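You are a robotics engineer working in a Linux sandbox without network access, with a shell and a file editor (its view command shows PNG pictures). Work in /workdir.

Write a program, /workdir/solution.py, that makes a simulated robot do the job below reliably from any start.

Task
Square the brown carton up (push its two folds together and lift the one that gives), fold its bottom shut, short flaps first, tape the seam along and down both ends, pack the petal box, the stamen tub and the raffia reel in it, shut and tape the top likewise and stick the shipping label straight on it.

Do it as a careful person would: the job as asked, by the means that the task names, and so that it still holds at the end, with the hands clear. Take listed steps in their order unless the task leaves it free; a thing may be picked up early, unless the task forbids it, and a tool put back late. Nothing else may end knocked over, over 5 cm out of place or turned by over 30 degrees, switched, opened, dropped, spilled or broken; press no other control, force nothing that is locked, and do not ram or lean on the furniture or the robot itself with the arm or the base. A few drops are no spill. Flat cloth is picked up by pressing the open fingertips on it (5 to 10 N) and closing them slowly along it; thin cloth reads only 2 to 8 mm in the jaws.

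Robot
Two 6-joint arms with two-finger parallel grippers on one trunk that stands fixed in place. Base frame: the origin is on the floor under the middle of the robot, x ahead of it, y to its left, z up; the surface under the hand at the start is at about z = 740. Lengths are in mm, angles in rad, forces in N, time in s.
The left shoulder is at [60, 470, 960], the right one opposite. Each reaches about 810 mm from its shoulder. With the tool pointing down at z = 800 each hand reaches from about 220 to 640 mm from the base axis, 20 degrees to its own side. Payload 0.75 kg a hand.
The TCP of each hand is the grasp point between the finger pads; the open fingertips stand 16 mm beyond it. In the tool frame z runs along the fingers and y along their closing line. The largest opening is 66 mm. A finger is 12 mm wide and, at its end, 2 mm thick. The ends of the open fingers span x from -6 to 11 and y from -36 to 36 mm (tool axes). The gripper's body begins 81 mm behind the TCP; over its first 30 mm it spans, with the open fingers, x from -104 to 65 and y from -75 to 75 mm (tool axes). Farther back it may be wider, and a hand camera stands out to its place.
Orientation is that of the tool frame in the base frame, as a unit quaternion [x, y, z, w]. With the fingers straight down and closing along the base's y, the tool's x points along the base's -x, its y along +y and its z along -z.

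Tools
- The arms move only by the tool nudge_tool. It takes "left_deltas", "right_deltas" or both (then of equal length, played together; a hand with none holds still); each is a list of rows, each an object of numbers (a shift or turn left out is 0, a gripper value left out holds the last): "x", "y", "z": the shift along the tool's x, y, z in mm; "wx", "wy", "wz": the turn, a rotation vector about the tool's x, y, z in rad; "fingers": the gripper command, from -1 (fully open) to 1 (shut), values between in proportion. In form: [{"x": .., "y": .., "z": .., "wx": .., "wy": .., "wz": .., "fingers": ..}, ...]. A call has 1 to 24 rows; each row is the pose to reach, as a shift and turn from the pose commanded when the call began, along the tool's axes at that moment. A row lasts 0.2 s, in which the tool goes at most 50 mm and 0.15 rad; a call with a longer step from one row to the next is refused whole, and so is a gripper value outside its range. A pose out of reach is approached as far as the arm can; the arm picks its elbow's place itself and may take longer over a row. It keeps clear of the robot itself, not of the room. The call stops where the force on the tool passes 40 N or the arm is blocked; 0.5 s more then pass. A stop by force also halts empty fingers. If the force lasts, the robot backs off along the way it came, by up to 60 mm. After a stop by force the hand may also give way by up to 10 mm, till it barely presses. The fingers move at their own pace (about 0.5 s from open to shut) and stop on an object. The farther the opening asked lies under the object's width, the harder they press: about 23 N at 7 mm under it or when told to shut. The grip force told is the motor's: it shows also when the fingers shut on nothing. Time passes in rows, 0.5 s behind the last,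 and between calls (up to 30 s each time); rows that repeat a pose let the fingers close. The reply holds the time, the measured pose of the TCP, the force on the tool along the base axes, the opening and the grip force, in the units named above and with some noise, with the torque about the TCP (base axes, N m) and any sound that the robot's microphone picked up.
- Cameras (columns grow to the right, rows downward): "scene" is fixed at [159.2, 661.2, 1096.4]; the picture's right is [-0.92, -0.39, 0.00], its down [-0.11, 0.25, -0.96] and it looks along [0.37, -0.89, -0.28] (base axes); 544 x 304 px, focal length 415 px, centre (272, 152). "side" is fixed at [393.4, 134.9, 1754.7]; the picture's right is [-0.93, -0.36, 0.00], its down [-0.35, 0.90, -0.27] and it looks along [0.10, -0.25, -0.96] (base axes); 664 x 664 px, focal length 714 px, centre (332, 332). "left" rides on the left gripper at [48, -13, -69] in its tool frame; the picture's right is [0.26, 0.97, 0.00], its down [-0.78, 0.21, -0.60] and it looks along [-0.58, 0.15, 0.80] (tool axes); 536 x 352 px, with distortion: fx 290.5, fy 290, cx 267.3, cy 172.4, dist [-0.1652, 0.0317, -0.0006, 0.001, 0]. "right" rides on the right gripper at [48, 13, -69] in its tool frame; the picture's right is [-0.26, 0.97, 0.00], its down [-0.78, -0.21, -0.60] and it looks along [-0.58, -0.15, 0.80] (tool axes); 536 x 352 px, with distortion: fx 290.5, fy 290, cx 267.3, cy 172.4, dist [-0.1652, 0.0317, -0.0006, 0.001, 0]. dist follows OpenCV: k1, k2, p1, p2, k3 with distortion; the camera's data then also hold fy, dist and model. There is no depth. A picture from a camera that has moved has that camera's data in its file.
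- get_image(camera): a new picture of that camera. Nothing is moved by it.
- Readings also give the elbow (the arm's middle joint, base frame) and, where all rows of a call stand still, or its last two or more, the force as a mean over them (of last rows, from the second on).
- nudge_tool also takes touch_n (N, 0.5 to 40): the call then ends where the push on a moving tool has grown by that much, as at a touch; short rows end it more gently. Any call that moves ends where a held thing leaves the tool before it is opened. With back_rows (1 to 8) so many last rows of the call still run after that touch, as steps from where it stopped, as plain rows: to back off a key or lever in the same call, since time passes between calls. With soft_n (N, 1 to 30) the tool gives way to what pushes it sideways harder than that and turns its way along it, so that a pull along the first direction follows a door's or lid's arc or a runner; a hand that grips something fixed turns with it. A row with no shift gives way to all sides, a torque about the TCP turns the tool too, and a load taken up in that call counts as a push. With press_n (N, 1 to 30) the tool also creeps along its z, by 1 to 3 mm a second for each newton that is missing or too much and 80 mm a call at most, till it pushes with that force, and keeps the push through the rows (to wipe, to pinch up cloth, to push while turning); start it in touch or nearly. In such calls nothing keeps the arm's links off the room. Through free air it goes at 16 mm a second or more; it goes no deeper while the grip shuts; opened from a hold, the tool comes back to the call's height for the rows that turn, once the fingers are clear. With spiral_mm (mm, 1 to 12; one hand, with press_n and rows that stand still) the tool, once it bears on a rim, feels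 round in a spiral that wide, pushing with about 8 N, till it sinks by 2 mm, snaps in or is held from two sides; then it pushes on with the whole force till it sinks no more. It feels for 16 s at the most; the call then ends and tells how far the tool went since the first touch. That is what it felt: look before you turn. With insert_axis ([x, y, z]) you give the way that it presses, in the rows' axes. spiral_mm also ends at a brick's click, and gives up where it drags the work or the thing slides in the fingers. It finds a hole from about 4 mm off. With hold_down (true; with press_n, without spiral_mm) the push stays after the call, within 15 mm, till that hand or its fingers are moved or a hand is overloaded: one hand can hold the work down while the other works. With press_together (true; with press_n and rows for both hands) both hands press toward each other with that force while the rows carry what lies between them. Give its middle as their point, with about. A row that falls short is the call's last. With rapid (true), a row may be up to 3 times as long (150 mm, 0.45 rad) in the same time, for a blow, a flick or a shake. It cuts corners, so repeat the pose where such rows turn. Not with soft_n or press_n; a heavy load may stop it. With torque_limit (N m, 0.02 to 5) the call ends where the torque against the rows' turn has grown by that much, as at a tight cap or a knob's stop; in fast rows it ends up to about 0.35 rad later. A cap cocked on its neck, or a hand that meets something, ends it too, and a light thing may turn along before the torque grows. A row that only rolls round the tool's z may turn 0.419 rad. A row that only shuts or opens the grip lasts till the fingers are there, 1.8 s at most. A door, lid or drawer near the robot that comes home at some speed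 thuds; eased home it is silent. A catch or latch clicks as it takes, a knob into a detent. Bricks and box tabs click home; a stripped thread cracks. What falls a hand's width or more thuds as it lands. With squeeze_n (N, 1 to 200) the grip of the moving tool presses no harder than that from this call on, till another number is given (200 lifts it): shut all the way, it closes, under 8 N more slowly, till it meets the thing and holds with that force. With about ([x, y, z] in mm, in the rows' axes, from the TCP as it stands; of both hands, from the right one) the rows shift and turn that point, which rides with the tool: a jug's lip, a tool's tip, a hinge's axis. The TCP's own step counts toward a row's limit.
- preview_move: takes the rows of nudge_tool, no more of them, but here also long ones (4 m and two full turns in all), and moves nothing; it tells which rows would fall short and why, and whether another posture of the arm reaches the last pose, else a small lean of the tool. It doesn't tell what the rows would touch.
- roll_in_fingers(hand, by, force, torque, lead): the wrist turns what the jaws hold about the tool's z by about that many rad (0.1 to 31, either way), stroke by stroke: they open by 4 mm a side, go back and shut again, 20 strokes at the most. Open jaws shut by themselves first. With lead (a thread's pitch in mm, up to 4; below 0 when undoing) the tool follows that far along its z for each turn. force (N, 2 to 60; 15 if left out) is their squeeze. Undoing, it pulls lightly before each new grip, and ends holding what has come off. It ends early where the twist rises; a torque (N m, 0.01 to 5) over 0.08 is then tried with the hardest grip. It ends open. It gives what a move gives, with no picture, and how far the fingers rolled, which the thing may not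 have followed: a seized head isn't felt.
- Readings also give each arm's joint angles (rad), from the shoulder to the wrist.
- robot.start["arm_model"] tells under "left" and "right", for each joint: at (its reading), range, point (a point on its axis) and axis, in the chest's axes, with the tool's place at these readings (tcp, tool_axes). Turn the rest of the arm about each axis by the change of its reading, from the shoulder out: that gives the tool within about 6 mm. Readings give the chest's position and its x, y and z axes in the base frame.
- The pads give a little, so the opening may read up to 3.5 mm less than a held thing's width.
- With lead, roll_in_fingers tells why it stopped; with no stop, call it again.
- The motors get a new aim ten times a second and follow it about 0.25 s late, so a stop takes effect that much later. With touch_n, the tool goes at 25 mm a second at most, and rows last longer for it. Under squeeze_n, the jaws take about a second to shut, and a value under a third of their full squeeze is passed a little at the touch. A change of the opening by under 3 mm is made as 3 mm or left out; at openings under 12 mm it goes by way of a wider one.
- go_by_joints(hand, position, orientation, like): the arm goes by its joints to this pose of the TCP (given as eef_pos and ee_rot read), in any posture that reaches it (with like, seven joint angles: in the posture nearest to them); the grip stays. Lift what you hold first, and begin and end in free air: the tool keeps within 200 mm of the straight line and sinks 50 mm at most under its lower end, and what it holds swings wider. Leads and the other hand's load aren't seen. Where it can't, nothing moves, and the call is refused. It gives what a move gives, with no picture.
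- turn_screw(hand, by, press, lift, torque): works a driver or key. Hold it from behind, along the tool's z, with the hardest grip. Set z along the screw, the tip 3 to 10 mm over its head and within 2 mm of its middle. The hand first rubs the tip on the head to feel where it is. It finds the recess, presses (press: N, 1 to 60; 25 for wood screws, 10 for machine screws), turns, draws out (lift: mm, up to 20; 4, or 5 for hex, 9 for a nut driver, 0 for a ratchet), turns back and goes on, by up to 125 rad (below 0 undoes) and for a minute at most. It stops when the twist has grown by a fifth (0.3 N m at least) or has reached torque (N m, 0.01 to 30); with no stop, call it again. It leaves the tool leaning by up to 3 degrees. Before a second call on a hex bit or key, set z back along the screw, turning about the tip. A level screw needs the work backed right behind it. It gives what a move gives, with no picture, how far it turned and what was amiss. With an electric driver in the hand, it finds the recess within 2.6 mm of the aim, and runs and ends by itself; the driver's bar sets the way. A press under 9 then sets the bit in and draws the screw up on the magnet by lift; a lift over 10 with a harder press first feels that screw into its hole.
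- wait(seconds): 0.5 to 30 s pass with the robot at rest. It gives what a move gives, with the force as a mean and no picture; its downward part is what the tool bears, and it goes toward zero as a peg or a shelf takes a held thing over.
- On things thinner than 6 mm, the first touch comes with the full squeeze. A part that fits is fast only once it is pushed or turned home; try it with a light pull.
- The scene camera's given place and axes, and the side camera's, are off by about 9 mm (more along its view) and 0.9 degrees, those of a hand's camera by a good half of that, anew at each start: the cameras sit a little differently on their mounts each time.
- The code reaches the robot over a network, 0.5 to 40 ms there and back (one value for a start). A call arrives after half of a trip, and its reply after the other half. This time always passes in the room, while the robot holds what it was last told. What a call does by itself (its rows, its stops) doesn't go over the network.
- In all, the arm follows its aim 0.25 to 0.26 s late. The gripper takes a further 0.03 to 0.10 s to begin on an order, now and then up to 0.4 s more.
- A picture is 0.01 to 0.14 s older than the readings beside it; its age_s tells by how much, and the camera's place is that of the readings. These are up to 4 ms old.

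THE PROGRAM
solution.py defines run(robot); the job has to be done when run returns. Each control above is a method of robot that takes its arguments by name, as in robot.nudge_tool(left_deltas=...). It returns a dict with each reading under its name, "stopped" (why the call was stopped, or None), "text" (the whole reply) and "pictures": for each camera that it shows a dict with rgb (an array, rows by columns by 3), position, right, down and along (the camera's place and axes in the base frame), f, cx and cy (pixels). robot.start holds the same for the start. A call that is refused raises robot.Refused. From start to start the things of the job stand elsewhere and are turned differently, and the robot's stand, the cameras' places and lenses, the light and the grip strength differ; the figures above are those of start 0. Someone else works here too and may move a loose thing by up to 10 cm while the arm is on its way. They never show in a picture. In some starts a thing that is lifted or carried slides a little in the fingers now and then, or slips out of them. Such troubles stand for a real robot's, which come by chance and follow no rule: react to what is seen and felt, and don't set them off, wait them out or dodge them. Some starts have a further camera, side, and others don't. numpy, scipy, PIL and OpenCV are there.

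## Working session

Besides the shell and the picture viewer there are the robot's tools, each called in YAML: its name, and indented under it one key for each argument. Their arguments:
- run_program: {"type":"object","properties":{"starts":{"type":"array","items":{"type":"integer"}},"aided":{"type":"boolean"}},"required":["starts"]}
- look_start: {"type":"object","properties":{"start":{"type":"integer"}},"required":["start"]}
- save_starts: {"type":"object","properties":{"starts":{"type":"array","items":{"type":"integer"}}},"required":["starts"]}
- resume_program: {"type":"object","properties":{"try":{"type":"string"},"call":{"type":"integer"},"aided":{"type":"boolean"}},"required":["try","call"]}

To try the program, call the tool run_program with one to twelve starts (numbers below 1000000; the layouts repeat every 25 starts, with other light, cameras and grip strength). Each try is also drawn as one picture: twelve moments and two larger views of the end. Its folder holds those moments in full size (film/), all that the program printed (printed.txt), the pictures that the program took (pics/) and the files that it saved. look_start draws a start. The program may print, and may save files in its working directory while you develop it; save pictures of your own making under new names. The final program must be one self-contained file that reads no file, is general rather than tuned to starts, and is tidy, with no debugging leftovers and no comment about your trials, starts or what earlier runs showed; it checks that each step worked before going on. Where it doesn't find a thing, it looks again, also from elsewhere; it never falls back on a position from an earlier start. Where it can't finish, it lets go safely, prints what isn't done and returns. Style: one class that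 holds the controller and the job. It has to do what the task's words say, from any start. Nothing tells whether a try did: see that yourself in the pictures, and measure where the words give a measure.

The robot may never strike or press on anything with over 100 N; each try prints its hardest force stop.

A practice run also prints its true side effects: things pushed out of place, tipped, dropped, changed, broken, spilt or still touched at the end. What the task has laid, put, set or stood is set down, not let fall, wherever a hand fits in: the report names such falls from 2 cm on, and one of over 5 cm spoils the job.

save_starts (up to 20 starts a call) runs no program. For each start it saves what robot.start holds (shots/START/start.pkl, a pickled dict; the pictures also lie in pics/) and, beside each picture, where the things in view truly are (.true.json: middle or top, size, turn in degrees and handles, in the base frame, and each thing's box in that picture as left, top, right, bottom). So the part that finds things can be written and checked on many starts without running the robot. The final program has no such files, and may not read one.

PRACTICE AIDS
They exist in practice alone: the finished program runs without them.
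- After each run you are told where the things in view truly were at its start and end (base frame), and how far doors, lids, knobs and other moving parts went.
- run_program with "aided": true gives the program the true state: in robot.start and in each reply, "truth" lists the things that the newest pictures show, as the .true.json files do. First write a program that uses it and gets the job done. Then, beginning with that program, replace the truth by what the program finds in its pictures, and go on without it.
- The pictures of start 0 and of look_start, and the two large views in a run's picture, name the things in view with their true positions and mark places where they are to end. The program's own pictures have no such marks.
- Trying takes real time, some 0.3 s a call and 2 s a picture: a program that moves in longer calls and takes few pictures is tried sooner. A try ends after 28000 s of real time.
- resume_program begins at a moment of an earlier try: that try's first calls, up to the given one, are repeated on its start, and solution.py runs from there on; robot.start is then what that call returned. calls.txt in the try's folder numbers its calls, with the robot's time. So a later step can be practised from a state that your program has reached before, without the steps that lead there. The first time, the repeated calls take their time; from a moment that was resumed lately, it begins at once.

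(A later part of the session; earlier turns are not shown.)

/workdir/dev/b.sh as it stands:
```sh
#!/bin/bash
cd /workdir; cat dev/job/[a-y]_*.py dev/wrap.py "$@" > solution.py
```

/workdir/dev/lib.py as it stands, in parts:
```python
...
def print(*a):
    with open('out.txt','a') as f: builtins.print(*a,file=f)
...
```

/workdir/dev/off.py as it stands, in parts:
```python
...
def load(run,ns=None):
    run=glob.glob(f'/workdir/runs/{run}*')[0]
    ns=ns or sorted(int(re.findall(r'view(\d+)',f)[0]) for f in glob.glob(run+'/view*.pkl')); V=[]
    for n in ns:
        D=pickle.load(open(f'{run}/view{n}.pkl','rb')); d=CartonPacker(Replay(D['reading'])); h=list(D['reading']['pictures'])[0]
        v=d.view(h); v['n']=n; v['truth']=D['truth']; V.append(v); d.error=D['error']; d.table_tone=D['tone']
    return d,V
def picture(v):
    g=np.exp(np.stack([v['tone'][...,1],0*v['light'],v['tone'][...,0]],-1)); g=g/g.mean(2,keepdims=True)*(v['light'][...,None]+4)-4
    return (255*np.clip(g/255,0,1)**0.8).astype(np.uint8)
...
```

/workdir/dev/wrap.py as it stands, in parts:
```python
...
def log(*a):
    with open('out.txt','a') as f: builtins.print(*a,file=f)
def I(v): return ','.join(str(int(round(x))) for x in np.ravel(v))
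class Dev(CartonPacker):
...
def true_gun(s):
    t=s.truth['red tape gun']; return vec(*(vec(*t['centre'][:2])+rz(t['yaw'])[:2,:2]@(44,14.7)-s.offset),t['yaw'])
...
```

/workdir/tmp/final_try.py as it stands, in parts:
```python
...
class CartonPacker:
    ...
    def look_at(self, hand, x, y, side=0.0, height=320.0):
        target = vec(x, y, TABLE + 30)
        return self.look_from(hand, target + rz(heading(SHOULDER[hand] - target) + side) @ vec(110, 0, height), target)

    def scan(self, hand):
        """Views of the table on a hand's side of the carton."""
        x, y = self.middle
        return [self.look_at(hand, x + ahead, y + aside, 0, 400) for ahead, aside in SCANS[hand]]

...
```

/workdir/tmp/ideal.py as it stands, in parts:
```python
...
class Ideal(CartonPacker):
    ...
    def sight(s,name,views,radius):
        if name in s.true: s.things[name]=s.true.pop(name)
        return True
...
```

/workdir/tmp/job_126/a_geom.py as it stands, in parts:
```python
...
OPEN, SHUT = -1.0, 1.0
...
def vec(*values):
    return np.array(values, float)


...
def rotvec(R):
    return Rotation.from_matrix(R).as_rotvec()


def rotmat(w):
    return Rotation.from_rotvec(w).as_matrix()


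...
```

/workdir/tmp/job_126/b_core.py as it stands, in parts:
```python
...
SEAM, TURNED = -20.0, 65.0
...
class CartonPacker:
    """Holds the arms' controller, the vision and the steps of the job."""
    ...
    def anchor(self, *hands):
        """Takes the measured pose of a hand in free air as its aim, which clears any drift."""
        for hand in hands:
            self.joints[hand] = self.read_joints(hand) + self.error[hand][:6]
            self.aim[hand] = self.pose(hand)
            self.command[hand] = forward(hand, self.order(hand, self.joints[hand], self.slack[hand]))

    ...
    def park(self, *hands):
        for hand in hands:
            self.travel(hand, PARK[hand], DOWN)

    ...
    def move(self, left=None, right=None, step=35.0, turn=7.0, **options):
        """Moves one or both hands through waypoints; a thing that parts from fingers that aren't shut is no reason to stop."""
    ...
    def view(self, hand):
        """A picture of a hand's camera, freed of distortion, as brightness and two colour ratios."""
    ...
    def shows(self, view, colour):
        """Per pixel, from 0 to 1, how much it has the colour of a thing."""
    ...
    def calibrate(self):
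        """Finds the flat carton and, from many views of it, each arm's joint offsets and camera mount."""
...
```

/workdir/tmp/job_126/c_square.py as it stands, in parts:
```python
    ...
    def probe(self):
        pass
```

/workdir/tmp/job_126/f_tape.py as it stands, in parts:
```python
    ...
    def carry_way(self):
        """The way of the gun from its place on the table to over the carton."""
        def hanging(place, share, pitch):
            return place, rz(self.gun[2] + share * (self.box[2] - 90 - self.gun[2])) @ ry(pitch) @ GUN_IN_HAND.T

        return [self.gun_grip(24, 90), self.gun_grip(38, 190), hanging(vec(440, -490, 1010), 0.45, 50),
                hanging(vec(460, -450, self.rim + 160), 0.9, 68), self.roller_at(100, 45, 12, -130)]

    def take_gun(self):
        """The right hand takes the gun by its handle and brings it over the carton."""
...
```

```bash
cd /workdir && cat runs/128_start0/out.txt | tail -32; cat dev/off.py; cat tmp/t60.py
```

```text
calibrated [ 510.2 -192.4  -12.2    2. ] 1878 264
edge 346.0
  spot tape gun [ 666. -556.  -10.] 0.64
  seen warm [ 672.6 -560.5  -12.7] 135 48
  spot tape gun [ 670. -556.  -10.] 0.65
  seen warm [ 672.2 -557.9  -12.6] 166 44
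  seen warm [ 669.3 -559.3  -12.3] 42 57
 last look warm [-2.9 -1.4  0.4]
DROP 0 1.2 479,-513,999 -> 460,-479,775 -23.0 5 0 [85, 88]
  spot tape gun [ 498. -488.   50.] 0.44
  seen warm [ 496.9 -486.2  -24.1] 88 95
  seen warm [ 493.2 -486.3  -22.7] 43 59
 last look warm [-3.8 -0.1  1.4]
DROP 1 1.61 408,-476,968 -> 341,-468,770 -23.0 1 0 [107, 110]
  spot tape gun [ 382. -472.  100.] 0.32
  spot tape gun [ 518. -432.   50.] 0.31
  spot tape gun [ 370. -472.  -20.] 0.32
  spot tape gun [ 518. -432.   50.] 0.31
  spot tape gun [ 378. -472.  100.] 0.34
  spot tape gun [ 518. -432.   50.] 0.31
TRACE RuntimeError('the tape gun is not to be found') 
   main: d.take_gun() 
   take_gun: self.find('right', 'tape gun') 
   find: raise RuntimeError(f'the {name} is not to be found')
"""offline helpers: loads the job code and the views that a run saved"""
import glob,re,sys,os
exec(''.join(open(f).read() for f in sorted(glob.glob('/workdir/dev/job/[a-y]_*.py'))+['/workdir/dev/wrap.py']),globals())
log=print
class Replay:
    def __init__(s,r): s.start=r
    def get_image(s,camera): return s.start
def load(run,ns=None):
    run=glob.glob(f'/workdir/runs/{run}*')[0]
    ns=ns or sorted(int(re.findall(r'view(\d+)',f)[0]) for f in glob.glob(run+'/view*.pkl')); V=[]
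    for n in ns:
        D=pickle.load(open(f'{run}/view{n}.pkl','rb')); d=CartonPacker(Replay(D['reading'])); h=list(D['reading']['pictures'])[0]
        v=d.view(h); v['n']=n; v['truth']=D['truth']; V.append(v); d.error=D['error']; d.table_tone=D['tone']
    return d,V
def picture(v):
    g=np.exp(np.stack([v['tone'][...,1],0*v['light'],v['tone'][...,0]],-1)); g=g/g.mean(2,keepdims=True)*(v['light'][...,None]+4)-4
    return (255*np.clip(g/255,0,1)**0.8).astype(np.uint8)
def overlay(d,v,solids,colour=None,cam=None,zoom=1):
    im=cv2.resize(picture(v),None,fx=zoom,fy=zoom); cam=cam or d.camera(v); m=outline(cam,solids)
    if not len(m): return im
    px=locate(cam,solids,m); o=find_edges(d.shows(v,colour),d.clear(v,colour),px,m[:,3:],3) if colour else np.zeros(len(m))
    for p,k in zip(px,o): cv2.circle(im,tuple(np.round(((p+.5)*zoom-.5)*16).astype(int)),16,(0,255,0) if abs(k)<1.5 else (0,0,255),-1,shift=4)
    return im
sys.path.insert(0,'/workdir/tmp'); from mont import mont
exec(open('/workdir/dev/off.py').read())
log=lambda *a:None
import time
for run in sorted(glob.glob('/workdir/runs/123_start*')):
    run=os.path.basename(run); t=open(f'/workdir/runs/{run}/out.txt').read()
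    m8=re.search(r'== 8 \w+ \[(\d+)\]',t); m9=re.search(r'== 9 \w+ \[(\d+)\]',t)
    if not m8: continue
    a,b=int(m8[1]),int(m9[1]) if m9 else 9999
    ns=[n for n in sorted(int(re.findall(r'view(\d+)',f)[0]) for f in glob.glob(f'/workdir/runs/{run}/view*.pkl')) if a<n<b]
    d,V=load(run,ns); S=pickle.load(open(f'/workdir/runs/{run}/state{ns[0]}.pkl','rb')); d.edge=S['edge']
    out=[]
    for v,w in zip(V,V[1:]):
        if v['hand']=='left'==w['hand'] and w['n']-v['n']<=4:
            S=pickle.load(open(f'/workdir/runs/{run}/state{v["n"]}.pkl','rb')); d.things=dict(S['things'])
            for name in TOPPLED:
                if name not in S['loose']: continue
                px=project(d.camera(v),vec(*d.things[name][:2],770)); px2=project(d.camera(w),vec(*d.things[name][:2],770))
                if np.linalg.norm(px-px2)>25: continue
                u=d.sight_as(THINGS[name],name,[v,w],130); k=d.sight_as(TOPPLED[name],name,[v,w],130)
                out.append(f"{name[-4:]} {u[0]:.2f}/{k[0]:.2f}")
    print(run,*out,sep=' | ',flush=True)
```

View /workdir/runs/128_start0/film.png

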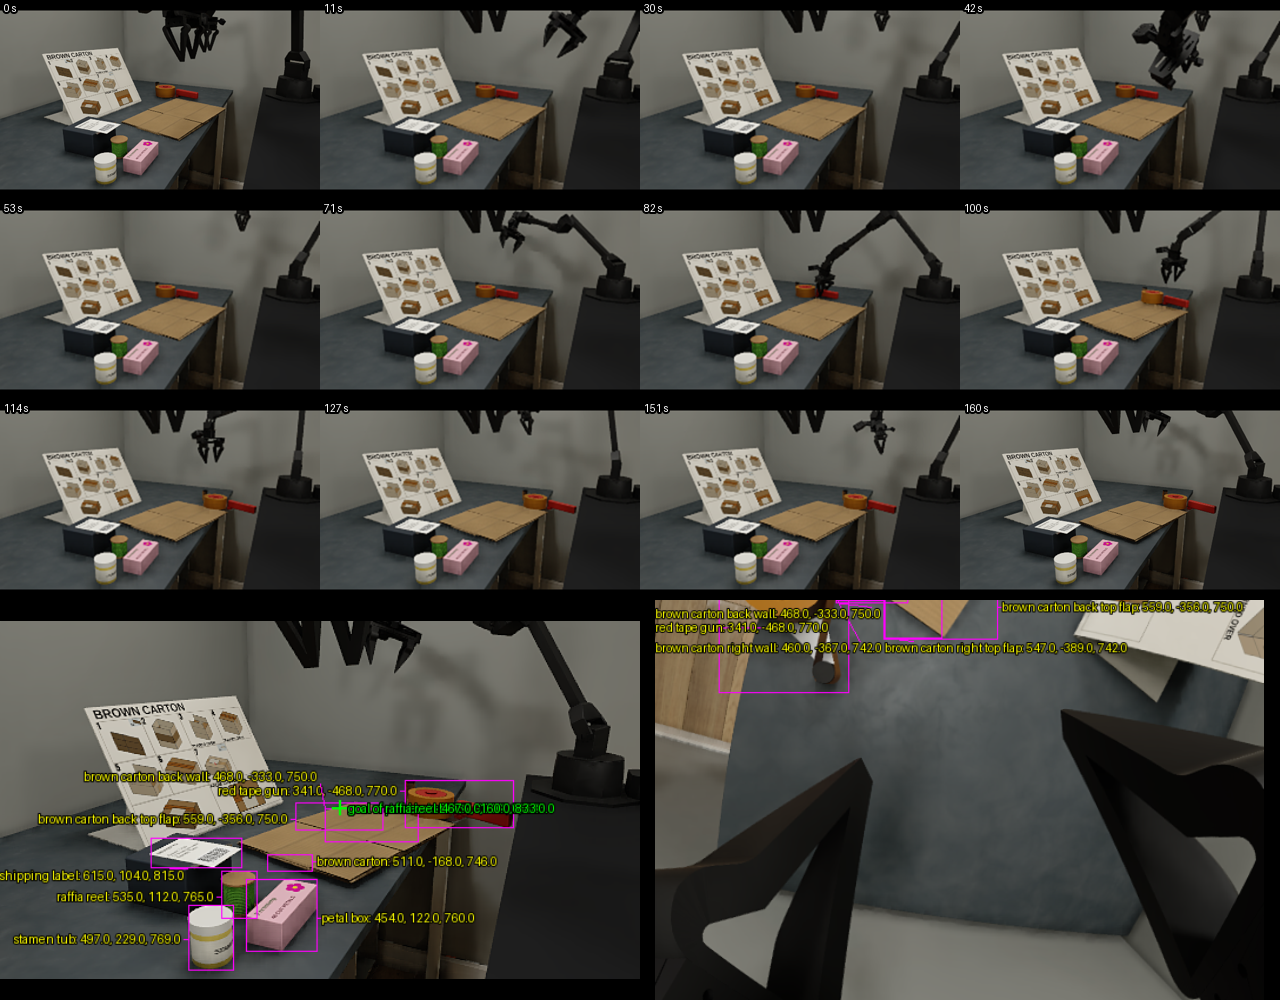

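```bash
cd /workdir && cat > dev/drop.py <<'E'
def main(robot):
    d=Dev(robot); d.calibrate()
    x,y=d.middle=d.lying[:2]; d.work=vec(max(d.edge+100,410),-135); d.things={'label':vec(x+110,y+290,0),'tape gun':vec(x+110,y-400,0)}; d.loose=[]
    d.sight('tape gun',d.scan('right'),330); d.box=vec(*d.work,SEAM,90,90,90,90,90)
    d.offset=vec(0,0); d.look_at('right',*d.things['tape gun'][:2]); d.offset=true_gun(d)[:2]-d.things['tape gun'][:2]
    rng=np.random.default_rng(int(abs(x*1000))); full=lambda: CartonPacker.carry_way(d)
    Dev.find=lambda s,*a:None; Dev.unmoved=lambda s,*a:True
    for k in range(9):
        back=k%2; at=rng.uniform(1.5,3.0)
        def part(u):
            w=full(); i=int(u); (p0,R0,*_),(p1,R1,*_)=w[i],w[i+1]; s=u-i
            return p0+s*(p1-p0),R0@rotmat(s*rotvec(R0.T@R1))
        Dev.carry_way=(lambda s: full()[:4]) if back else (lambda s: full()[:2])
        d.take_gun(); d.gun=d.gun_home
        way=([full()[2]]*(at<2) if back else [full()[2]]*(at>2))+[part(at),(*part(at+(-0.4 if back else 0.4)),OPEN)]
        d.move(right=way,step=30); d.push['right']=np.zeros(3); d.anchor('right'); p=d.aim['right'][0]
        d.park('right'); d.gun_at_home=False
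        vs=[d.look_at('right',p[0]+40,p[1],side) for side in (-40,40)]; t=d.truth['red tape gun']
        log('DROP',back,round(at,2),I(p),'->',I(t['centre']),t['yaw'],t['tilt'],t['n']-d.n,[v['n'] for v in vs])
        d.things['tape gun']=true_gun(d)
        if t['tilt']>15:
            d.scan('right'); [d.look_at('right',*t['centre'][:2],side) for side in (-40,40,0,80)]; d.park('right'); d.probe(); return
E
bash dev/b.sh dev/drop.py; grep -h -B3 -A3 "held thing left" runs/12[3-6]_start*/out.txt | grep -E "TEXT|MISHAP" | cut -c1-220 | head -30
```

```text
  TEXT 1004 ['stopped in row 4 (left hand): the held thing left the tool; the commanded pose is now the measured one']
  TEXT 833 ['stopped in row 1 (left hand): the held thing left the tool; the commanded pose is now the measured one']
  TEXT 344 ['stopped in row 3 (left hand): the held thing left the tool; the commanded pose is now the measured one']
  TEXT 96 ['stopped in row 4 (left hand): the held thing left the tool; the commanded pose is now the measured one']
MISHAP an arm was stopped on its way ['clear_goods', 'shift', 'move', 'move', 'check_stop']
  TEXT 430 ['stopped in row 1 (left hand): the held thing left the tool; the commanded pose is now the measured one']
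  TEXT 158 ['stopped in row 4 (right hand): the held thing left the tool; the commanded pose is now the measured one']
  TEXT 1063 ['stopped in row 3 (left hand): the held thing left the tool; the commanded pose is now the measured one']
  TEXT 956 ['stopped in row 5 (right hand): the held thing left the tool; the commanded pose is now the measured one']
MISHAP an arm was stopped on its way ['pack_next', 'stow', 'move', 'move', 'check_stop']
  TEXT 527 ['heard: snap']
  TEXT 528 ['stopped in row 21 (right hand): the held thing left the tool; the commanded pose is now the measured one']
MISHAP an arm was stopped on its way ['return_gun', 'move', 'move', 'check_stop']
  TEXT 324 ['stopped in row 1 (left hand): the held thing left the tool; the commanded pose is now the measured one']
  TEXT 530 ['heard: snap']
  TEXT 532 ['stopped in row 1 (right hand): the held thing left the tool; the commanded pose is now the measured one']
MISHAP an arm was stopped on its way ['return_gun', 'move', 'move', 'check_stop']
  TEXT 1181 ['stopped in row 1 (left hand): the held thing left the tool; the commanded pose is now the measured one']
  TEXT 1005 ['stopped in row 1 (left hand): the held thing left the tool; the commanded pose is now the measured one']
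  TEXT 975 ['stopped in row 1 (left hand): the held thing left the tool; the commanded pose is now the measured one']
  TEXT 1247 ['stopped in row 12 (right hand): the held thing left the tool; the commanded pose is now the measured one']
MISHAP an arm was stopped on its way ['take_gun', 'move', 'move', 'check_stop']
```

run_program:
  starts: [2,4,8,10,5,7]
  aided: true

```text
start 2: the program ran to its end; ended at 99 s after 100 calls; force stops 0; side effects: none; picture: runs/129_start2/film.png
truly, at the start (base frame, mm): brown carton middle [435.0, -215.0, 742.0], turned -90.0 degrees; petal box middle [303.0, 22.0, 760.0], turned 111.0 degrees; brown carton inside top [390.0, -215.0, 828.0], turned -90.0 degrees; stamen tub middle [425.0, 115.0, 769.0], turned -90.0 degrees; raffia reel middle [425.0, 15.0, 765.0], turned -90.0 degrees; shipping label middle [549.0, 55.0, 815.0], turned -90.0 degrees; brown carton left bottom flap middle [345.0, -180.0, 749.0], turned to 0.0 degrees (shut 90.0, open 0.0); brown carton front bottom flap middle [341.0, -215.0, 742.0], turned to 0.0 degrees (shut 90.0, open 0.0); brown carton left wall middle [435.0, -180.0, 749.0], turned to 2.0 degrees (shut 90.0, open 0.0); brown carton back bottom flap middle [341.0, -385.0, 752.0], turned to 0.0 degrees (shut 90.0, open 0.0); brown carton back wall middle [435.0, -385.0, 752.0], turned to 178.0 degrees (shut 90.0, open 0.0); brown carton left top flap middle [525.0, -180.0, 749.0], turned to 0.0 degrees (shut 90.0, open 0.0); brown carton front top flap middle [529.0, -215.0, 742.0], turned to 0.0 degrees (shut 90.0, open 0.0); brown carton back top flap middle [529.0, -385.0, 752.0], turned to 0.0 degrees (shut 90.0, open 0.0); label feeder middle [575.0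, 55.0, 777.0], turned -90.0 degrees
truly, at the end (base frame, mm): brown carton middle [435.0, -214.0, 746.0], turned -90.0 degrees; petal box middle [303.0, 22.0, 760.0], turned 111.0 degrees; brown carton inside top [391.0, -217.0, 833.0], turned -90.0 degrees; stamen tub middle [425.0, 115.0, 769.0], turned -90.0 degrees; raffia reel middle [425.0, 15.0, 765.0], turned -90.0 degrees; shipping label middle [549.0, 55.0, 815.0], turned -90.0 degrees; brown carton back bottom flap middle [341.0, -384.0, 750.0], turned to 0.3 degrees (shut 90.0, open 0.0); red tape gun middle [552.0, -431.0, 796.0], turned -137.0 degrees; brown carton back wall middle [435.0, -384.0, 750.0], turned to 178.0 degrees (shut 90.0, open 0.0)
truly, parts that move: brown carton left bottom flap turns from 90 (shut) to 0 (open) degrees: 0 at the start, 0 to 0.2 on the way, 0.2 at the end; brown carton front bottom flap turns from 90 (shut) to 0 (open) degrees: 0 at the start, 0 to 0.1 on the way, 0.1 at the end; brown carton left wall turns from 90 (shut) to 0 (open) degrees: 2 at the start, 2 to 2 on the way, 2 at the end; brown carton back bottom flap turns from 90 (shut) to 0 (open) degrees: 0 at the start, 0 to 0.3 on the way, 0.3 at the end; brown carton back wall turns from 90 (shut) to 0 (open) degrees: 178 at the start, 178 to 178 on the way, 178 at the end; brown carton left top flap turns from 90 (shut) to 0 (open) degrees: 0 at the start, -0.6 to 0 on the way, -0.6 at the end; brown carton front top flap turns from 90 (shut) to 0 (open) degrees: 0 at the start, 0 to 0.9 on the way, 0.9 at the end; brown carton back top flap turns from 90 (shut) to 0 (open) degrees: 0 at the start, 0 to 0.3 on the way, 0.3 at the end

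start 4: the program ran to its end; ended at 85 s after 81 calls; force stops 0; side effects: none; picture: runs/129_start4/film.png
truly, at the start (base frame, mm): brown carton middle [481.0, -191.0, 742.0], turned -87.0 degrees; petal box middle [329.0, 209.0, 760.0], turned -116.0 degrees; brown carton inside top [436.0, -193.0, 828.0], turned -87.0 degrees; stamen tub middle [429.0, 209.0, 769.0], turned -80.0 degrees; raffia reel middle [428.0, 103.0, 765.0], turned -81.0 degrees; shipping label middle [535.0, 132.0, 815.0], turned -56.0 degrees; brown carton left bottom flap middle [389.0, -160.0, 749.0], turned to 0.0 degrees (shut 90.0, open 0.0); brown carton front bottom flap middle [387.0, -195.0, 742.0], turned to 0.0 degrees (shut 90.0, open 0.0); brown carton left wall middle [479.0, -156.0, 749.0], turned to 2.0 degrees (shut 90.0, open 0.0); brown carton back bottom flap middle [395.0, -365.0, 752.0], turned to 0.0 degrees (shut 90.0, open 0.0); brown carton left top flap middle [569.0, -151.0, 749.0], turned to 0.0 degrees (shut 90.0, open 0.0); brown carton front top flap middle [575.0, -186.0, 742.0], turned to 0.0 degrees (shut 90.0, open 0.0); brown carton back wall middle [489.0, -361.0, 752.0], turned to 178.0 degrees (shut 90.0, open 0.0); label feeder middle [557.0, 146.0, 777.0], turned -56.0 degrees; brown carton back top flap middle [583.0, -356.0, 752.0], turned to 0.0 degrees (shut 90.0, open 0.0)
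truly, at the end (base frame, mm): brown carton middle [466.0, -142.0, 742.0], turned -83.0 degrees; petal box middle [329.0, 209.0, 760.0], turned -116.0 degrees; brown carton inside top [422.0, -147.0, 828.0], turned -83.0 degrees; stamen tub middle [429.0, 209.0, 769.0], turned -80.0 degrees; raffia reel middle [428.0, 103.0, 765.0], turned -81.0 degrees; shipping label middle [535.0, 132.0, 815.0], turned -56.0 degrees; red tape gun middle [613.0, -542.0, 769.0], turned -145.0 degrees; brown carton right wall middle [490.0, -345.0, 745.0], turned to 2.0 degrees (shut 90.0, open 0.0); brown carton right bottom flap middle [401.0, -356.0, 745.0], turned to 0.2 degrees (shut 90.0, open 0.0); brown carton back wall middle [486.0, -310.0, 752.0], turned to 178.0 degrees (shut 90.0, open 0.0); brown carton back bottom flap middle [393.0, -322.0, 751.0], turned to 0.2 degrees (shut 90.0, open 0.0); brown carton back top flap middle [579.0, -299.0, 752.0], turned to 0.0 degrees (shut 90.0, open 0.0); brown carton front bottom flap middle [373.0, -153.0, 742.0], turned to 0.2 degrees (shut 90.0, open 0.0); brown carton front top flap middle [559.0, -131.0, 742.0], turned to 0.4 degrees (shut 90.0, open 0.0)
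truly, parts that move: brown carton left bottom flap turns from 90 (shut) to 0 (open) degrees: 0 at the start, 0 to 0.1 on the way, 0.1 at the end; brown carton front bottom flap turns from 90 (shut) to 0 (open) degrees: 0 at the start, 0 to 0.2 on the way, 0.2 at the end; brown carton left wall turns from 90 (shut) to 0 (open) degrees: 2 at the start, 2 to 2 on the way, 2 at the end; brown carton back bottom flap turns from 90 (shut) to 0 (open) degrees: 0 at the start, 0 to 0.2 on the way, 0.2 at the end; brown carton left top flap turns from 90 (shut) to 0 (open) degrees: 0 at the start, -0.1 to 0 on the way, -0.1 at the end; brown carton front top flap turns from 90 (shut) to 0 (open) degrees: 0 at the start, 0 to 0.4 on the way, 0.4 at the end; brown carton back wall turns from 90 (shut) to 0 (open) degrees: 178 at the start, 178 to 178 on the way, 178 at the end; brown carton back top flap turns from 90 (shut) to 0 (open) degrees: 0 at the start, 0 to 0 on the way, 0 at the end

start 8: the program ran to its end; ended at 119 s after 117 calls; force stops 0; side effects: none; picture: runs/129_start8/film.png
truly, at the start (base frame, mm): brown carton middle [395.0, -196.0, 742.0], turned -91.0 degrees; petal box middle [302.0, 76.0, 760.0], turned -77.0 degrees; brown carton inside top [351.0, -195.0, 828.0], turned -91.0 degrees; stamen tub middle [408.0, 180.0, 769.0], turned -94.0 degrees; raffia reel middle [400.0, 84.0, 765.0], turned -88.0 degrees; shipping label middle [535.0, 145.0, 815.0], turned -112.0 degrees; brown carton left wall middle [396.0, -161.0, 749.0], turned to 2.0 degrees (shut 90.0, open 0.0); brown carton left bottom flap middle [306.0, -159.0, 749.0], turned to 0.0 degrees (shut 90.0, open 0.0); brown carton front bottom flap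 middle [301.0, -194.0, 742.0], turned to 0.0 degrees (shut 90.0, open 0.0); brown carton back wall middle [392.0, -366.0, 752.0], turned to 178.0 degrees (shut 90.0, open 0.0); brown carton left top flap middle [486.0, -162.0, 749.0], turned to 0.0 degrees (shut 90.0, open 0.0); brown carton back bottom flap middle [299.0, -364.0, 752.0], turned to 0.0 degrees (shut 90.0, open 0.0); brown carton front top flap middle [489.0, -197.0, 742.0], turned to 0.0 degrees (shut 90.0, open 0.0); brown carton right wall middle [392.0, -401.0, 745.0], turned to 2.0 degrees (shut 90.0, open 0.0); brown carton back top flap middle [486.0, -367.0, 752.0], turned to 0.0 degrees (shut 90.0, open 0.0); brown carton right bottom flap middle [302.0, -399.0, 745.0], turned to -0.0 degrees (shut 90.0, open 0.0)
truly, at the end (base frame, mm): brown carton middle [413.0, -191.0, 746.0], turned -95.0 degrees; petal box middle [302.0, 76.0, 760.0], turned -77.0 degrees; brown carton inside top [369.0, -190.0, 833.0], turned -95.0 degrees; stamen tub middle [408.0, 180.0, 769.0], turned -94.0 degrees; raffia reel middle [400.0, 84.0, 765.0], turned -88.0 degrees; shipping label middle [535.0, 145.0, 815.0], turned -112.0 degrees; brown carton right bottom flap middle [307.0, -388.0, 742.0], turned to 0.1 degrees (shut 90.0, open 0.0); brown carton right wall middle [397.0, -396.0, 742.0], turned to 2.0 degrees (shut 90.0, open 0.0); brown carton back bottom flap middle [306.0, -353.0, 750.0], turned to 0.1 degrees (shut 90.0, open 0.0); brown carton back wall middle [400.0, -361.0, 750.0], turned to 178.0 degrees (shut 90.0, open 0.0); red tape gun middle [544.0, -410.0, 774.0], turned -62.0 degrees; brown carton right top flap middle [486.0, -403.0, 742.0], turned to -0.2 degrees (shut 90.0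, open 0.0); brown carton back top flap middle [493.0, -368.0, 750.0], turned to 0.6 degrees (shut 90.0, open 0.0)
truly, parts that move: brown carton left wall turns from 90 (shut) to 0 (open) degrees: 2 at the start, 2 to 2 on the way, 2 at the end; brown carton left bottom flap turns from 90 (shut) to 0 (open) degrees: 0 at the start, 0 to 0 on the way, 0 at the end; brown carton front bottom flap turns from 90 (shut) to 0 (open) degrees: 0 at the start, 0 to 0 on the way, 0 at the end; brown carton back wall turns from 90 (shut) to 0 (open) degrees: 178 at the start, 178 to 178 on the way, 178 at the end; brown carton left top flap turns from 90 (shut) to 0 (open) degrees: 0 at the start, 0 to 0.1 on the way, 0 at the end; brown carton back bottom flap turns from 90 (shut) to 0 (open) degrees: 0 at the start, 0 to 0.1 on the way, 0.1 at the end; brown carton front top flap turns from 90 (shut) to 0 (open) degrees: 0 at the start, 0 to 0.2 on the way, 0.2 at the end; brown carton right wall turns from 90 (shut) to 0 (open) degrees: 2 at the start, 2 to 2 on the way, 2 at the end

start 10: the program ran to its end; ended at 105 s after 105 calls; force stops 0; side effects: none; picture: runs/129_start10/film.png
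truly, at the start (base frame, mm): brown carton middle [485.0, -115.0, 742.0], turned -90.0 degrees; petal box middle [375.0, 160.0, 760.0], turned -90.0 degrees; brown carton inside top [440.0, -115.0, 828.0], turned -90.0 degrees; stamen tub middle [475.0, 215.0, 769.0], turned -90.0 degrees; raffia reel middle [475.0, 115.0, 765.0], turned -90.0 degrees; shipping label middle [599.0, 155.0, 815.0], turned -90.0 degrees; brown carton front bottom flap middle [391.0, -115.0, 742.0], turned to 0.0 degrees (shut 90.0, open 0.0); brown carton left bottom flap middle [395.0, -80.0, 749.0], turned to 0.0 degrees (shut 90.0, open 0.0); brown carton left wall middle [485.0, -80.0, 749.0], turned to 2.0 degrees (shut 90.0, open 0.0); brown carton back bottom flap middle [391.0, -285.0, 752.0], turned to 0.0 degrees (shut 90.0, open 0.0); brown carton back wall middle [485.0, -285.0, 752.0], turned to 178.0 degrees (shut 90.0, open 0.0); brown carton left top flap middle [575.0, -80.0, 749.0], turned to 0.0 degrees (shut 90.0, open 0.0); brown carton front top flap middle [579.0, -115.0, 742.0], turned to 0.0 degrees (shut 90.0, open 0.0); brown carton back top flap middle [579.0, -285.0, 752.0], turned to 0.0 degrees (shut 90.0, open 0.0); label feeder middle [625.0, 155.0, 777.0], turned -90.0 degrees; red tape gun middle [510.0, -519.0, 769.0], turned 0.0 degrees
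truly, at the end (base frame, mm): brown carton middle [501.0, -85.0, 746.0], turned -96.0 degrees; petal box middle [375.0, 160.0, 760.0], turned -90.0 degrees; brown carton inside top [456.0, -83.0, 833.0], turned -96.0 degrees; stamen tub middle [475.0, 215.0, 769.0], turned -90.0 degrees; raffia reel middle [475.0, 115.0, 765.0], turned -90.0 degrees; shipping label middle [599.0, 155.0, 815.0], turned -90.0 degrees
truly, parts that move: brown carton front bottom flap turns from 90 (shut) to 0 (open) degrees: 0 at the start, 0 to 0 on the way, 0 at the end; brown carton left bottom flap turns from 90 (shut) to 0 (open) degrees: 0 at the start, 0 to 0.2 on the way, 0.2 at the end; brown carton left wall turns from 90 (shut) to 0 (open) degrees: 2 at the start, 2 to 2 on the way, 2 at the end; brown carton back bottom flap turns from 90 (shut) to 0 (open) degrees: 0 at the start, 0 to 0.2 on the way, 0.2 at the end; brown carton back wall turns from 90 (shut) to 0 (open) degrees: 178 at the start, 178 to 178 on the way, 178 at the end; brown carton left top flap turns from 90 (shut) to 0 (open) degrees: 0 at the start, -0.1 to 0 on the way, -0.1 at the end; brown carton front top flap turns from 90 (shut) to 0 (open) degrees: 0 at the start, 0 to 0.4 on the way, 0.4 at the end; brown carton back top flap turns from 90 (shut) to 0 (open) degrees: 0 at the start, 0 to 0.4 on the way, 0.4 at the end

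start 5: the program ran to its end; ended at 103 s after 105 calls; force stops 0; side effects: none; picture: runs/129_start5/film.png
truly, at the start (base frame, mm): brown carton middle [434.0, -282.0, 742.0], turned -63.0 degrees; petal box middle [373.0, 84.0, 760.0], turned -75.0 degrees; brown carton inside top [395.0, -302.0, 828.0], turned -63.0 degrees; stamen tub middle [506.0, 104.0, 769.0], turned -87.0 degrees; raffia reel middle [495.0, 5.0, 765.0], turned -96.0 degrees; shipping label middle [590.0, 54.0, 815.0], turned -89.0 degrees; brown carton left bottom flap middle [338.0, -291.0, 749.0], turned to 0.0 degrees (shut 90.0, open 0.0); brown carton front bottom flap middle [351.0, -324.0, 742.0], turned to 0.0 degrees (shut 90.0, open 0.0); brown carton left wall middle [419.0, -250.0, 749.0], turned to 2.0 degrees (shut 90.0, open 0.0); brown carton back bottom flap middle [427.0, -476.0, 752.0], turned to 0.0 degrees (shut 90.0, open 0.0); brown carton left top flap middle [499.0, -210.0, 749.0], turned to 0.0 degrees (shut 90.0, open 0.0); brown carton front top flap middle [518.0, -240.0, 742.0], turned to 0.0 degrees (shut 90.0, open 0.0); brown carton back wall middle [511.0, -434.0, 752.0], turned to 178.0 degrees (shut 90.0, open 0.0); brown carton back top flap middle [595.0, -391.0, 752.0], turned to 0.0 degrees (shut 90.0, open 0.0); label feeder middle [616.0, 55.0, 777.0], turned -89.0 degrees; red tape gun middle [516.0, -620.0, 769.0], turned -14.0 degrees
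truly, at the end (base frame, mm): brown carton middle [436.0, -281.0, 746.0], turned -64.0 degrees; petal box middle [373.0, 84.0, 760.0], turned -75.0 degrees; brown carton inside top [397.0, -303.0, 833.0], turned -64.0 degrees; stamen tub middle [506.0, 104.0, 769.0], turned -87.0 degrees; raffia reel middle [495.0, 5.0, 765.0], turned -96.0 degrees; shipping label middle [590.0, 54.0, 815.0], turned -89.0 degrees; brown carton back bottom flap middle [426.0, -475.0, 750.0], turned to 0.1 degrees (shut 90.0, open 0.0); red tape gun middle [497.0, -437.0, 779.0], turned -28.0 degrees; brown carton front bottom flap middle [352.0, -322.0, 746.0], turned to 0.4 degrees (shut 90.0, open 0.0); brown carton back wall middle [510.0, -434.0, 750.0], turned to 178.0 degrees (shut 90.0, open 0.0); brown carton left bottom flap middle [340.0, -289.0, 754.0], turned to -0.1 degrees (shut 90.0, open 0.0)
truly, parts that move: brown carton left bottom flap turns from 90 (shut) to 0 (open) degrees: 0 at the start, -0.1 to 0 on the way, -0.1 at the end; brown carton front bottom flap turns from 90 (shut) to 0 (open) degrees: 0 at the start, 0 to 0.4 on the way, 0.4 at the end; brown carton left wall turns from 90 (shut) to 0 (open) degrees: 2 at the start, 2 to 2 on the way, 2 at the end; brown carton back bottom flap turns from 90 (shut) to 0 (open) degrees: 0 at the start, 0 to 0.1 on the way, 0.1 at the end; brown carton left top flap turns from 90 (shut) to 0 (open) degrees: 0 at the start, 0 to 0.2 on the way, 0.2 at the end; brown carton front top flap turns from 90 (shut) to 0 (open) degrees: 0 at the start, 0 to 0 on the way, -0 at the end; brown carton back wall turns from 90 (shut) to 0 (open) degrees: 178 at the start, 178 to 178 on the way, 178 at the end; brown carton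 back top flap turns from 90 (shut) to 0 (open) degrees: 0 at the start, 0 to 0.4 on the way, 0.4 at the end

start 7: the program ran to its end; ended at 96 s after 91 calls; force stops 0; side effects: tape gun is still touched; picture: runs/129_start7/film.png
truly, at the start (base frame, mm): brown carton middle [458.0, -187.0, 742.0], turned -89.0 degrees; petal box middle [320.0, 163.0, 760.0], turned -93.0 degrees; brown carton inside top [413.0, -187.0, 828.0], turned -89.0 degrees; stamen tub middle [453.0, 169.0, 769.0], turned -104.0 degrees; raffia reel middle [391.0, 57.0, 765.0], turned -75.0 degrees; shipping label middle [567.0, 79.0, 815.0], turned -70.0 degrees; brown carton left bottom flap middle [368.0, -153.0, 749.0], turned to 0.0 degrees (shut 90.0, open 0.0); brown carton front bottom flap middle [364.0, -188.0, 742.0], turned to 0.0 degrees (shut 90.0, open 0.0); brown carton left wall middle [458.0, -152.0, 749.0], turned to 2.0 degrees (shut 90.0, open 0.0); brown carton back bottom flap middle [366.0, -358.0, 752.0], turned to 0.0 degrees (shut 90.0, open 0.0); brown carton right bottom flap middle [370.0, -393.0, 745.0], turned to -0.0 degrees (shut 90.0, open 0.0); brown carton back wall middle [460.0, -357.0, 752.0], turned to 178.0 degrees (shut 90.0, open 0.0); brown carton left top flap middle [548.0, -151.0, 749.0], turned to 0.0 degrees (shut 90.0, open 0.0); brown carton front top flap middle [552.0, -186.0, 742.0], turned to 0.0 degrees (shut 90.0, open 0.0); brown carton right wall middle [460.0, -392.0, 745.0], turned to 2.0 degrees (shut 90.0, open 0.0); label feeder middle [592.0, 88.0, 777.0], turned -70.0 degrees
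truly, at the end (base frame, mm): brown carton middle [458.0, -187.0, 746.0], turned -89.0 degrees; petal box middle [320.0, 163.0, 760.0], turned -93.0 degrees; brown carton inside top [414.0, -190.0, 833.0], turned -89.0 degrees; stamen tub middle [453.0, 169.0, 769.0], turned -104.0 degrees; raffia reel middle [391.0, 57.0, 765.0], turned -75.0 degrees; shipping label middle [567.0, 79.0, 815.0], turned -70.0 degrees; red tape gun middle [330.0, -490.0, 775.0], turned -10.0 degrees; brown carton right bottom flap middle [370.0, -393.0, 742.0], turned to -0.0 degrees (shut 90.0, open 0.0); brown carton back bottom flap middle [366.0, -358.0, 750.0], turned to 0.4 degrees (shut 90.0, open 0.0); brown carton back wall middle [460.0, -357.0, 750.0], turned to 178.0 degrees (shut 90.0, open 0.0); brown carton right top flap middle [550.0, -391.0, 742.0], turned to 0.2 degrees (shut 90.0, open 0.0); brown carton back top flap middle [554.0, -356.0, 750.0], turned to 0.1 degrees (shut 90.0, open 0.0); brown carton front bottom flap middle [364.0, -188.0, 746.0], turned to -0.0 degrees (shut 90.0, open 0.0); brown carton left bottom flap middle [368.0, -153.0, 754.0], turned to 0.3 degrees (shut 90.0, open 0.0); brown carton left wall middle [458.0, -152.0, 754.0], turned to 2.0 degrees (shut 90.0, open 0.0); brown carton front top flap middle [552.0, -186.0, 746.0], turned to -0.1 degrees (shut 90.0, open 0.0)
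truly, parts that move: brown carton left bottom flap turns from 90 (shut) to 0 (open) degrees: 0 at the start, 0 to 0.3 on the way, 0.3 at the end; brown carton front bottom flap turns from 90 (shut) to 0 (open) degrees: 0 at the start, 0 to 0 on the way, -0 at the end; brown carton left wall turns from 90 (shut) to 0 (open) degrees: 2 at the start, 2 to 2 on the way, 2 at the end; brown carton back bottom flap turns from 90 (shut) to 0 (open) degrees: 0 at the start, 0 to 0.4 on the way, 0.4 at the end; brown carton right bottom flap turns from 90 (shut) to 0 (open) degrees: -0 at the start, -0 to -0 on the way, -0 at the end; brown carton back wall turns from 90 (shut) to 0 (open) degrees: 178 at the start, 178 to 178 on the way, 178 at the end; brown carton left top flap turns from 90 (shut) to 0 (open) degrees: 0 at the start, 0 to 0 on the way, 0 at the end; brown carton front top flap turns from 90 (shut) to 0 (open) degrees: 0 at the start, -0.1 to 0 on the way, -0.1 at the end
```

```bash
cd /workdir && grep -E "DROP|TRACE|^   " runs/129_start*/out.txt | cut -c10-200; grep -E "^==|MISHAP|seen warm|spot tape" runs/126_start21[45]/out.txt runs/126_start224/out.txt | grep -A4 MISHAP | grep -A4 -E "gun'" | cut -c10-200 | head -30
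```

```text
start10/out.txt:DROP 0 2.44 458,-457,1079 -> 584,-389,772 -87.0 178 0 [79, 82]
start2/out.txt:DROP 0 2.77 457,-425,1104 -> 552,-431,796 -137.0 92 0 [74, 77]
start4/out.txt:DROP 0 2.85 458,-415,1112 -> 613,-542,769 -145.0 0 0 [78, 81]
start4/out.txt:TRACE RuntimeError("a place is out of the right arm's reach") 
start4/out.txt:   main: d.take_gun(); d.gun=d.gun_home 
start4/out.txt:   take_gun: self.travel('right', p + 110 * UP, R)
start5/out.txt:DROP 0 1.51 443,-501,1007 -> 497,-437,779 -28.0 178 0 [79, 82]
start7/out.txt:DROP 0 1.65 441,-487,1022 -> 330,-490,775 -10.0 5 0 [81, 84]
start7/out.txt:TRACE RuntimeError('an arm was stopped on its way') 
start7/out.txt:   main: d.take_gun(); d.gun=d.gun_home 
start7/out.txt:   take_gun: self.move(right=(p, R), step=15) 
start7/out.txt:   check_stop: raise RuntimeError('an arm was stopped on its way')
start8/out.txt:DROP 0 2.5 458,-454,1085 -> 524,-398,779 -122.0 2 0 [77, 80]
start8/out.txt:DROP 1 2.96 452,-466,1054 -> 544,-410,774 -62.0 177 0 [91, 94]
start214/out.txt:MISHAP an arm was stopped on its way ['return_gun', 'move', 'move', 'check_stop']
start214/out.txt:  spot tape gun [ 466. -380.   40.] 0.12
start214/out.txt:  spot tape gun [ 718. -356.  -10.] 0.39
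start214/out.txt:  spot tape gun [ 482. -380.   30.] 0.18
start214/out.txt:  spot tape gun [ 718. -356.  -10.] 0.39

start214/out.txt:MISHAP the tape gun is not to be found ['take_gun', 'find']
start214/out.txt:  spot tape gun [ 466. -380.   40.] 0.12
start214/out.txt:  spot tape gun [ 718. -356.  -10.] 0.39
start214/out.txt:  spot tape gun [ 486. -380.   30.] 0.18
start214/out.txt:  spot tape gun [ 718. -356.  -10.] 0.39

start214/out.txt:MISHAP the tape gun is not to be found ['take_gun', 'find']
start214/out.txt:  spot tape gun [ 470. -380.   40.] 0.12
start214/out.txt:  spot tape gun [ 718. -356.  -10.] 0.39
start214/out.txt:  spot tape gun [ 486. -380.   30.] 0.18
start214/out.txt:  spot tape gun [ 718. -356.  -10.] 0.39

start214/out.txt:MISHAP the tape gun is not to be found ['take_gun', 'find']
start214/out.txt:== 7 tape [673] t=688 w 89 B 90 90 90 90 T -0 2 0 ? (389,-215,876 -18 90) | reel 452,108,765 -62 | tub 452,214,769 -97 | box 334,214,760 -148 | label 578,133,815 -98
start215/out.txt:== 0 calibrate [55] t=55 w 2 B ? 0 ? -0 T ? ? ? ? (500,-205,742 -105 0) | reel 485,92,765 -95 | tub 462,167,769 -88 | box 368,118,760 111 | label 630,144,815 -109 | gun 489,-
start215/out.txt:  spot tape gun [ 522. -568.   20.] 0.63
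start215/out.txt:  seen warm [ 523.7 -568.4   21. ] 176 86

start215/out.txt:MISHAP an arm was stopped on its way ['return_gun', 'move', 'move', 'check_stop']
start215/out.txt:  spot tape gun [ 446. -592.   10.] 0.57
start215/out.txt:  seen warm [ 446.8 -589.7   11.5] 109 68
start215/out.txt:  seen warm [ 444.6 -590.9   11.5] 56 51
start215/out.txt:== 7 tape [595] t=642 w 90 B 90 90 90 90 T 1 ? ? -0 (333,-197,876 -19 90) | reel 522,210,765 -35 | tub 462,167,769 -88 | box 368,118,760 111 | label 630,144,815 -109 | gun 48
```

```bash
cd /workdir && cat tmp/mont.py; sed -n 1,278p dev/job/a_geom.py | grep -n -A7 -E "^def (tool|frame|drum|block|placed|silhouette|outline|by_tip|jaws)\b" | cut -d- -f2- | cut -c1-170; grep -E "^(LOWEST|HIGHEST|HAND_LENGTH|REACH|OPEN|FIRM|TABLE|SHOULDER|DOWN|UP)" dev/job/a_geom.py; cat > tmp/t61.py <<'E'
exec(open('/workdir/dev/off.py').read())
ims=[]
for run,n in (('129_start10',79),('129_start2',74),('129_start8',94),('128_start0',107),('126_start214',None)):
    ns=[n] if n else [k for k in sorted(int(re.findall(r'view(\d+)',f)[0]) for f in glob.glob(f'/workdir/runs/{run}/view*.pkl')) if k>529][:1]
    d,V=load(run,ns); v=V[0]
    red,blue=np.moveaxis(v['tone']-d.table_tone['right'],-1,0)
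    g=lambda a:cv2.cvtColor((255*np.clip(a,0,1)*(v['free']>0)).astype(np.uint8),cv2.COLOR_GRAY2BGR)
    ims.append(np.hstack([cv2.resize(i,None,fx=0.6,fy=0.6,interpolation=cv2.INTER_AREA) for i in (picture(v),g(d.shows(v,'vivid')),g(red/1.5))]))
cv2.imwrite('tmp/a.png',np.vstack(ims)); print(np.vstack(ims).shape)
E
python3 tmp/t61.py
```

```text
import cv2, numpy as np, sys
def mont(files, cols, scale=1.0, labels=None):
    ims=[]
    for i,f in enumerate(files):
        im=cv2.imread(f) if isinstance(f,str) else f
        if im is None: im=np.zeros_like(ims[0]) if ims else np.zeros((100,100,3),np.uint8)
        else:
            im=cv2.resize(im,None,fx=scale,fy=scale,interpolation=cv2.INTER_AREA if scale<1 else cv2.INTER_CUBIC)
        if labels: cv2.putText(im,str(labels[i]),(4,16),cv2.FONT_HERSHEY_SIMPLEX,0.55,(0,255,255),2)
        ims.append(im)
    h=max(i.shape[0] for i in ims); w=max(i.shape[1] for i in ims)
    rows=(len(ims)+cols-1)//cols
    M=np.zeros((rows*h,cols*w,3),np.uint8)
    for k,im in enumerate(ims):
        M[(k//cols)*h:(k//cols)*h+im.shape[0],(k%cols)*w:(k%cols)*w+im.shape[1]]=im
    return M
67:def frame(z, x):
    """The frame with this z axis whose x axis is nearest to x."""
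    z = unit(z)
    x = unit(np.asarray(x, float) - z * np.dot(x, z))
    return np.column_stack([x, np.cross(z, x), z])


UP = vec(0, 0, 1)
-
78:def by_tip(place, R, side=0.0):
    """The pose that has the fingers' end, `side` mm along their closing line, at a place."""
    return place - R @ vec(0, side, 16), R


83:def tool(azimuth, tilt, roll=0.0):
    """Fingers leaning from straight down toward an azimuth, camera underneath, then rolled."""
    return rz(azimuth) @ ry(-tilt) @ DOWN @ rz(roll)


88:def jaws(opening):
    """The gripper command for an opening."""
    return 1 - opening / 33


# ---------------------------------------------------------------- the arms (joint angles in rad)

SHOULDER = {'left': vec(60, 470, 960), 'right': vec(60, -470, 960)}
-
196:def drum(x, y, radius, low, high):
    return np.array([[x + radius * cos(a), y + radius * sin(a), z] for a in range(0, 360, 15) for z in (low, high)])


200:def block(low, high):
    """A box with as many vertices as a drum."""
    return np.tile(np.add(low, high) / 2 + CUBE * np.subtract(high, low), (6, 1))


205:def placed(solids, x, y, yaw):
    return vec(x, y, TABLE) + np.asarray(solids) @ rz(yaw).T


# ---------------------------------------------------------------- pictures

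FOCAL, CANVAS, BLOOM, CELL = 290.0, (620, 400), 0.6, 4.0
CENTRE, GRID = vec(*CANVAS) / 2, np.mgrid[:CANVAS[0]:4, :CANVAS[1]:4].T
-
235:def silhouette(camera, solids, shrink=4):
    cover = np.zeros((CANVAS[1] // shrink, CANVAS[0] // shrink), np.uint8)
    for pixels in np.round(project(camera, solids) * 16 / shrink).astype(np.int32):
        cv2.fillConvexPoly(cover, cv2.convexHull(pixels), 1, shift=4)
    return cover > 0


242:def outline(camera, solids, spacing=7.0):
    """Points on the solids' joint outline: two vertex numbers, the share between them, and the outward normal."""
    corners = project(camera, solids).astype(np.float32)
    cover, marks = np.zeros(CANVAS[::-1], np.uint8), []
    for k, pixels in enumerate(corners):
        hull = cv2.convexHull(pixels, returnPoints=False)[:, 0]
        cv2.fillConvexPoly(cover, np.round(pixels[hull] * 16).astype(np.int32), 1, shift=4)
        for i, j in zip(hull, np.roll(hull, -1)):
OPEN, SHUT = -1.0, 1.0
FIRM, GENTLE = 200.0, 15.0
TABLE = 740.0
UP = vec(0, 0, 1)
DOWN = frame(-UP, [-1, 0, 0])
SHOULDER = {'left': vec(60, 470, 960), 'right': vec(60, -470, 960)}
UPPER_ARM, FOREARM, HAND_LENGTH = vec(59.55, 0, 300), 300.0, 199.7
REACH = 585.0
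LOWEST = vec(-3.054, -1.815, 0.035, -3.054, -1.8326, -3.054)
HIGHEST = vec(3.054, 1.2217, 3.1067, 3.054, 2.199, 3.054)
(1200, 1116, 3)
```

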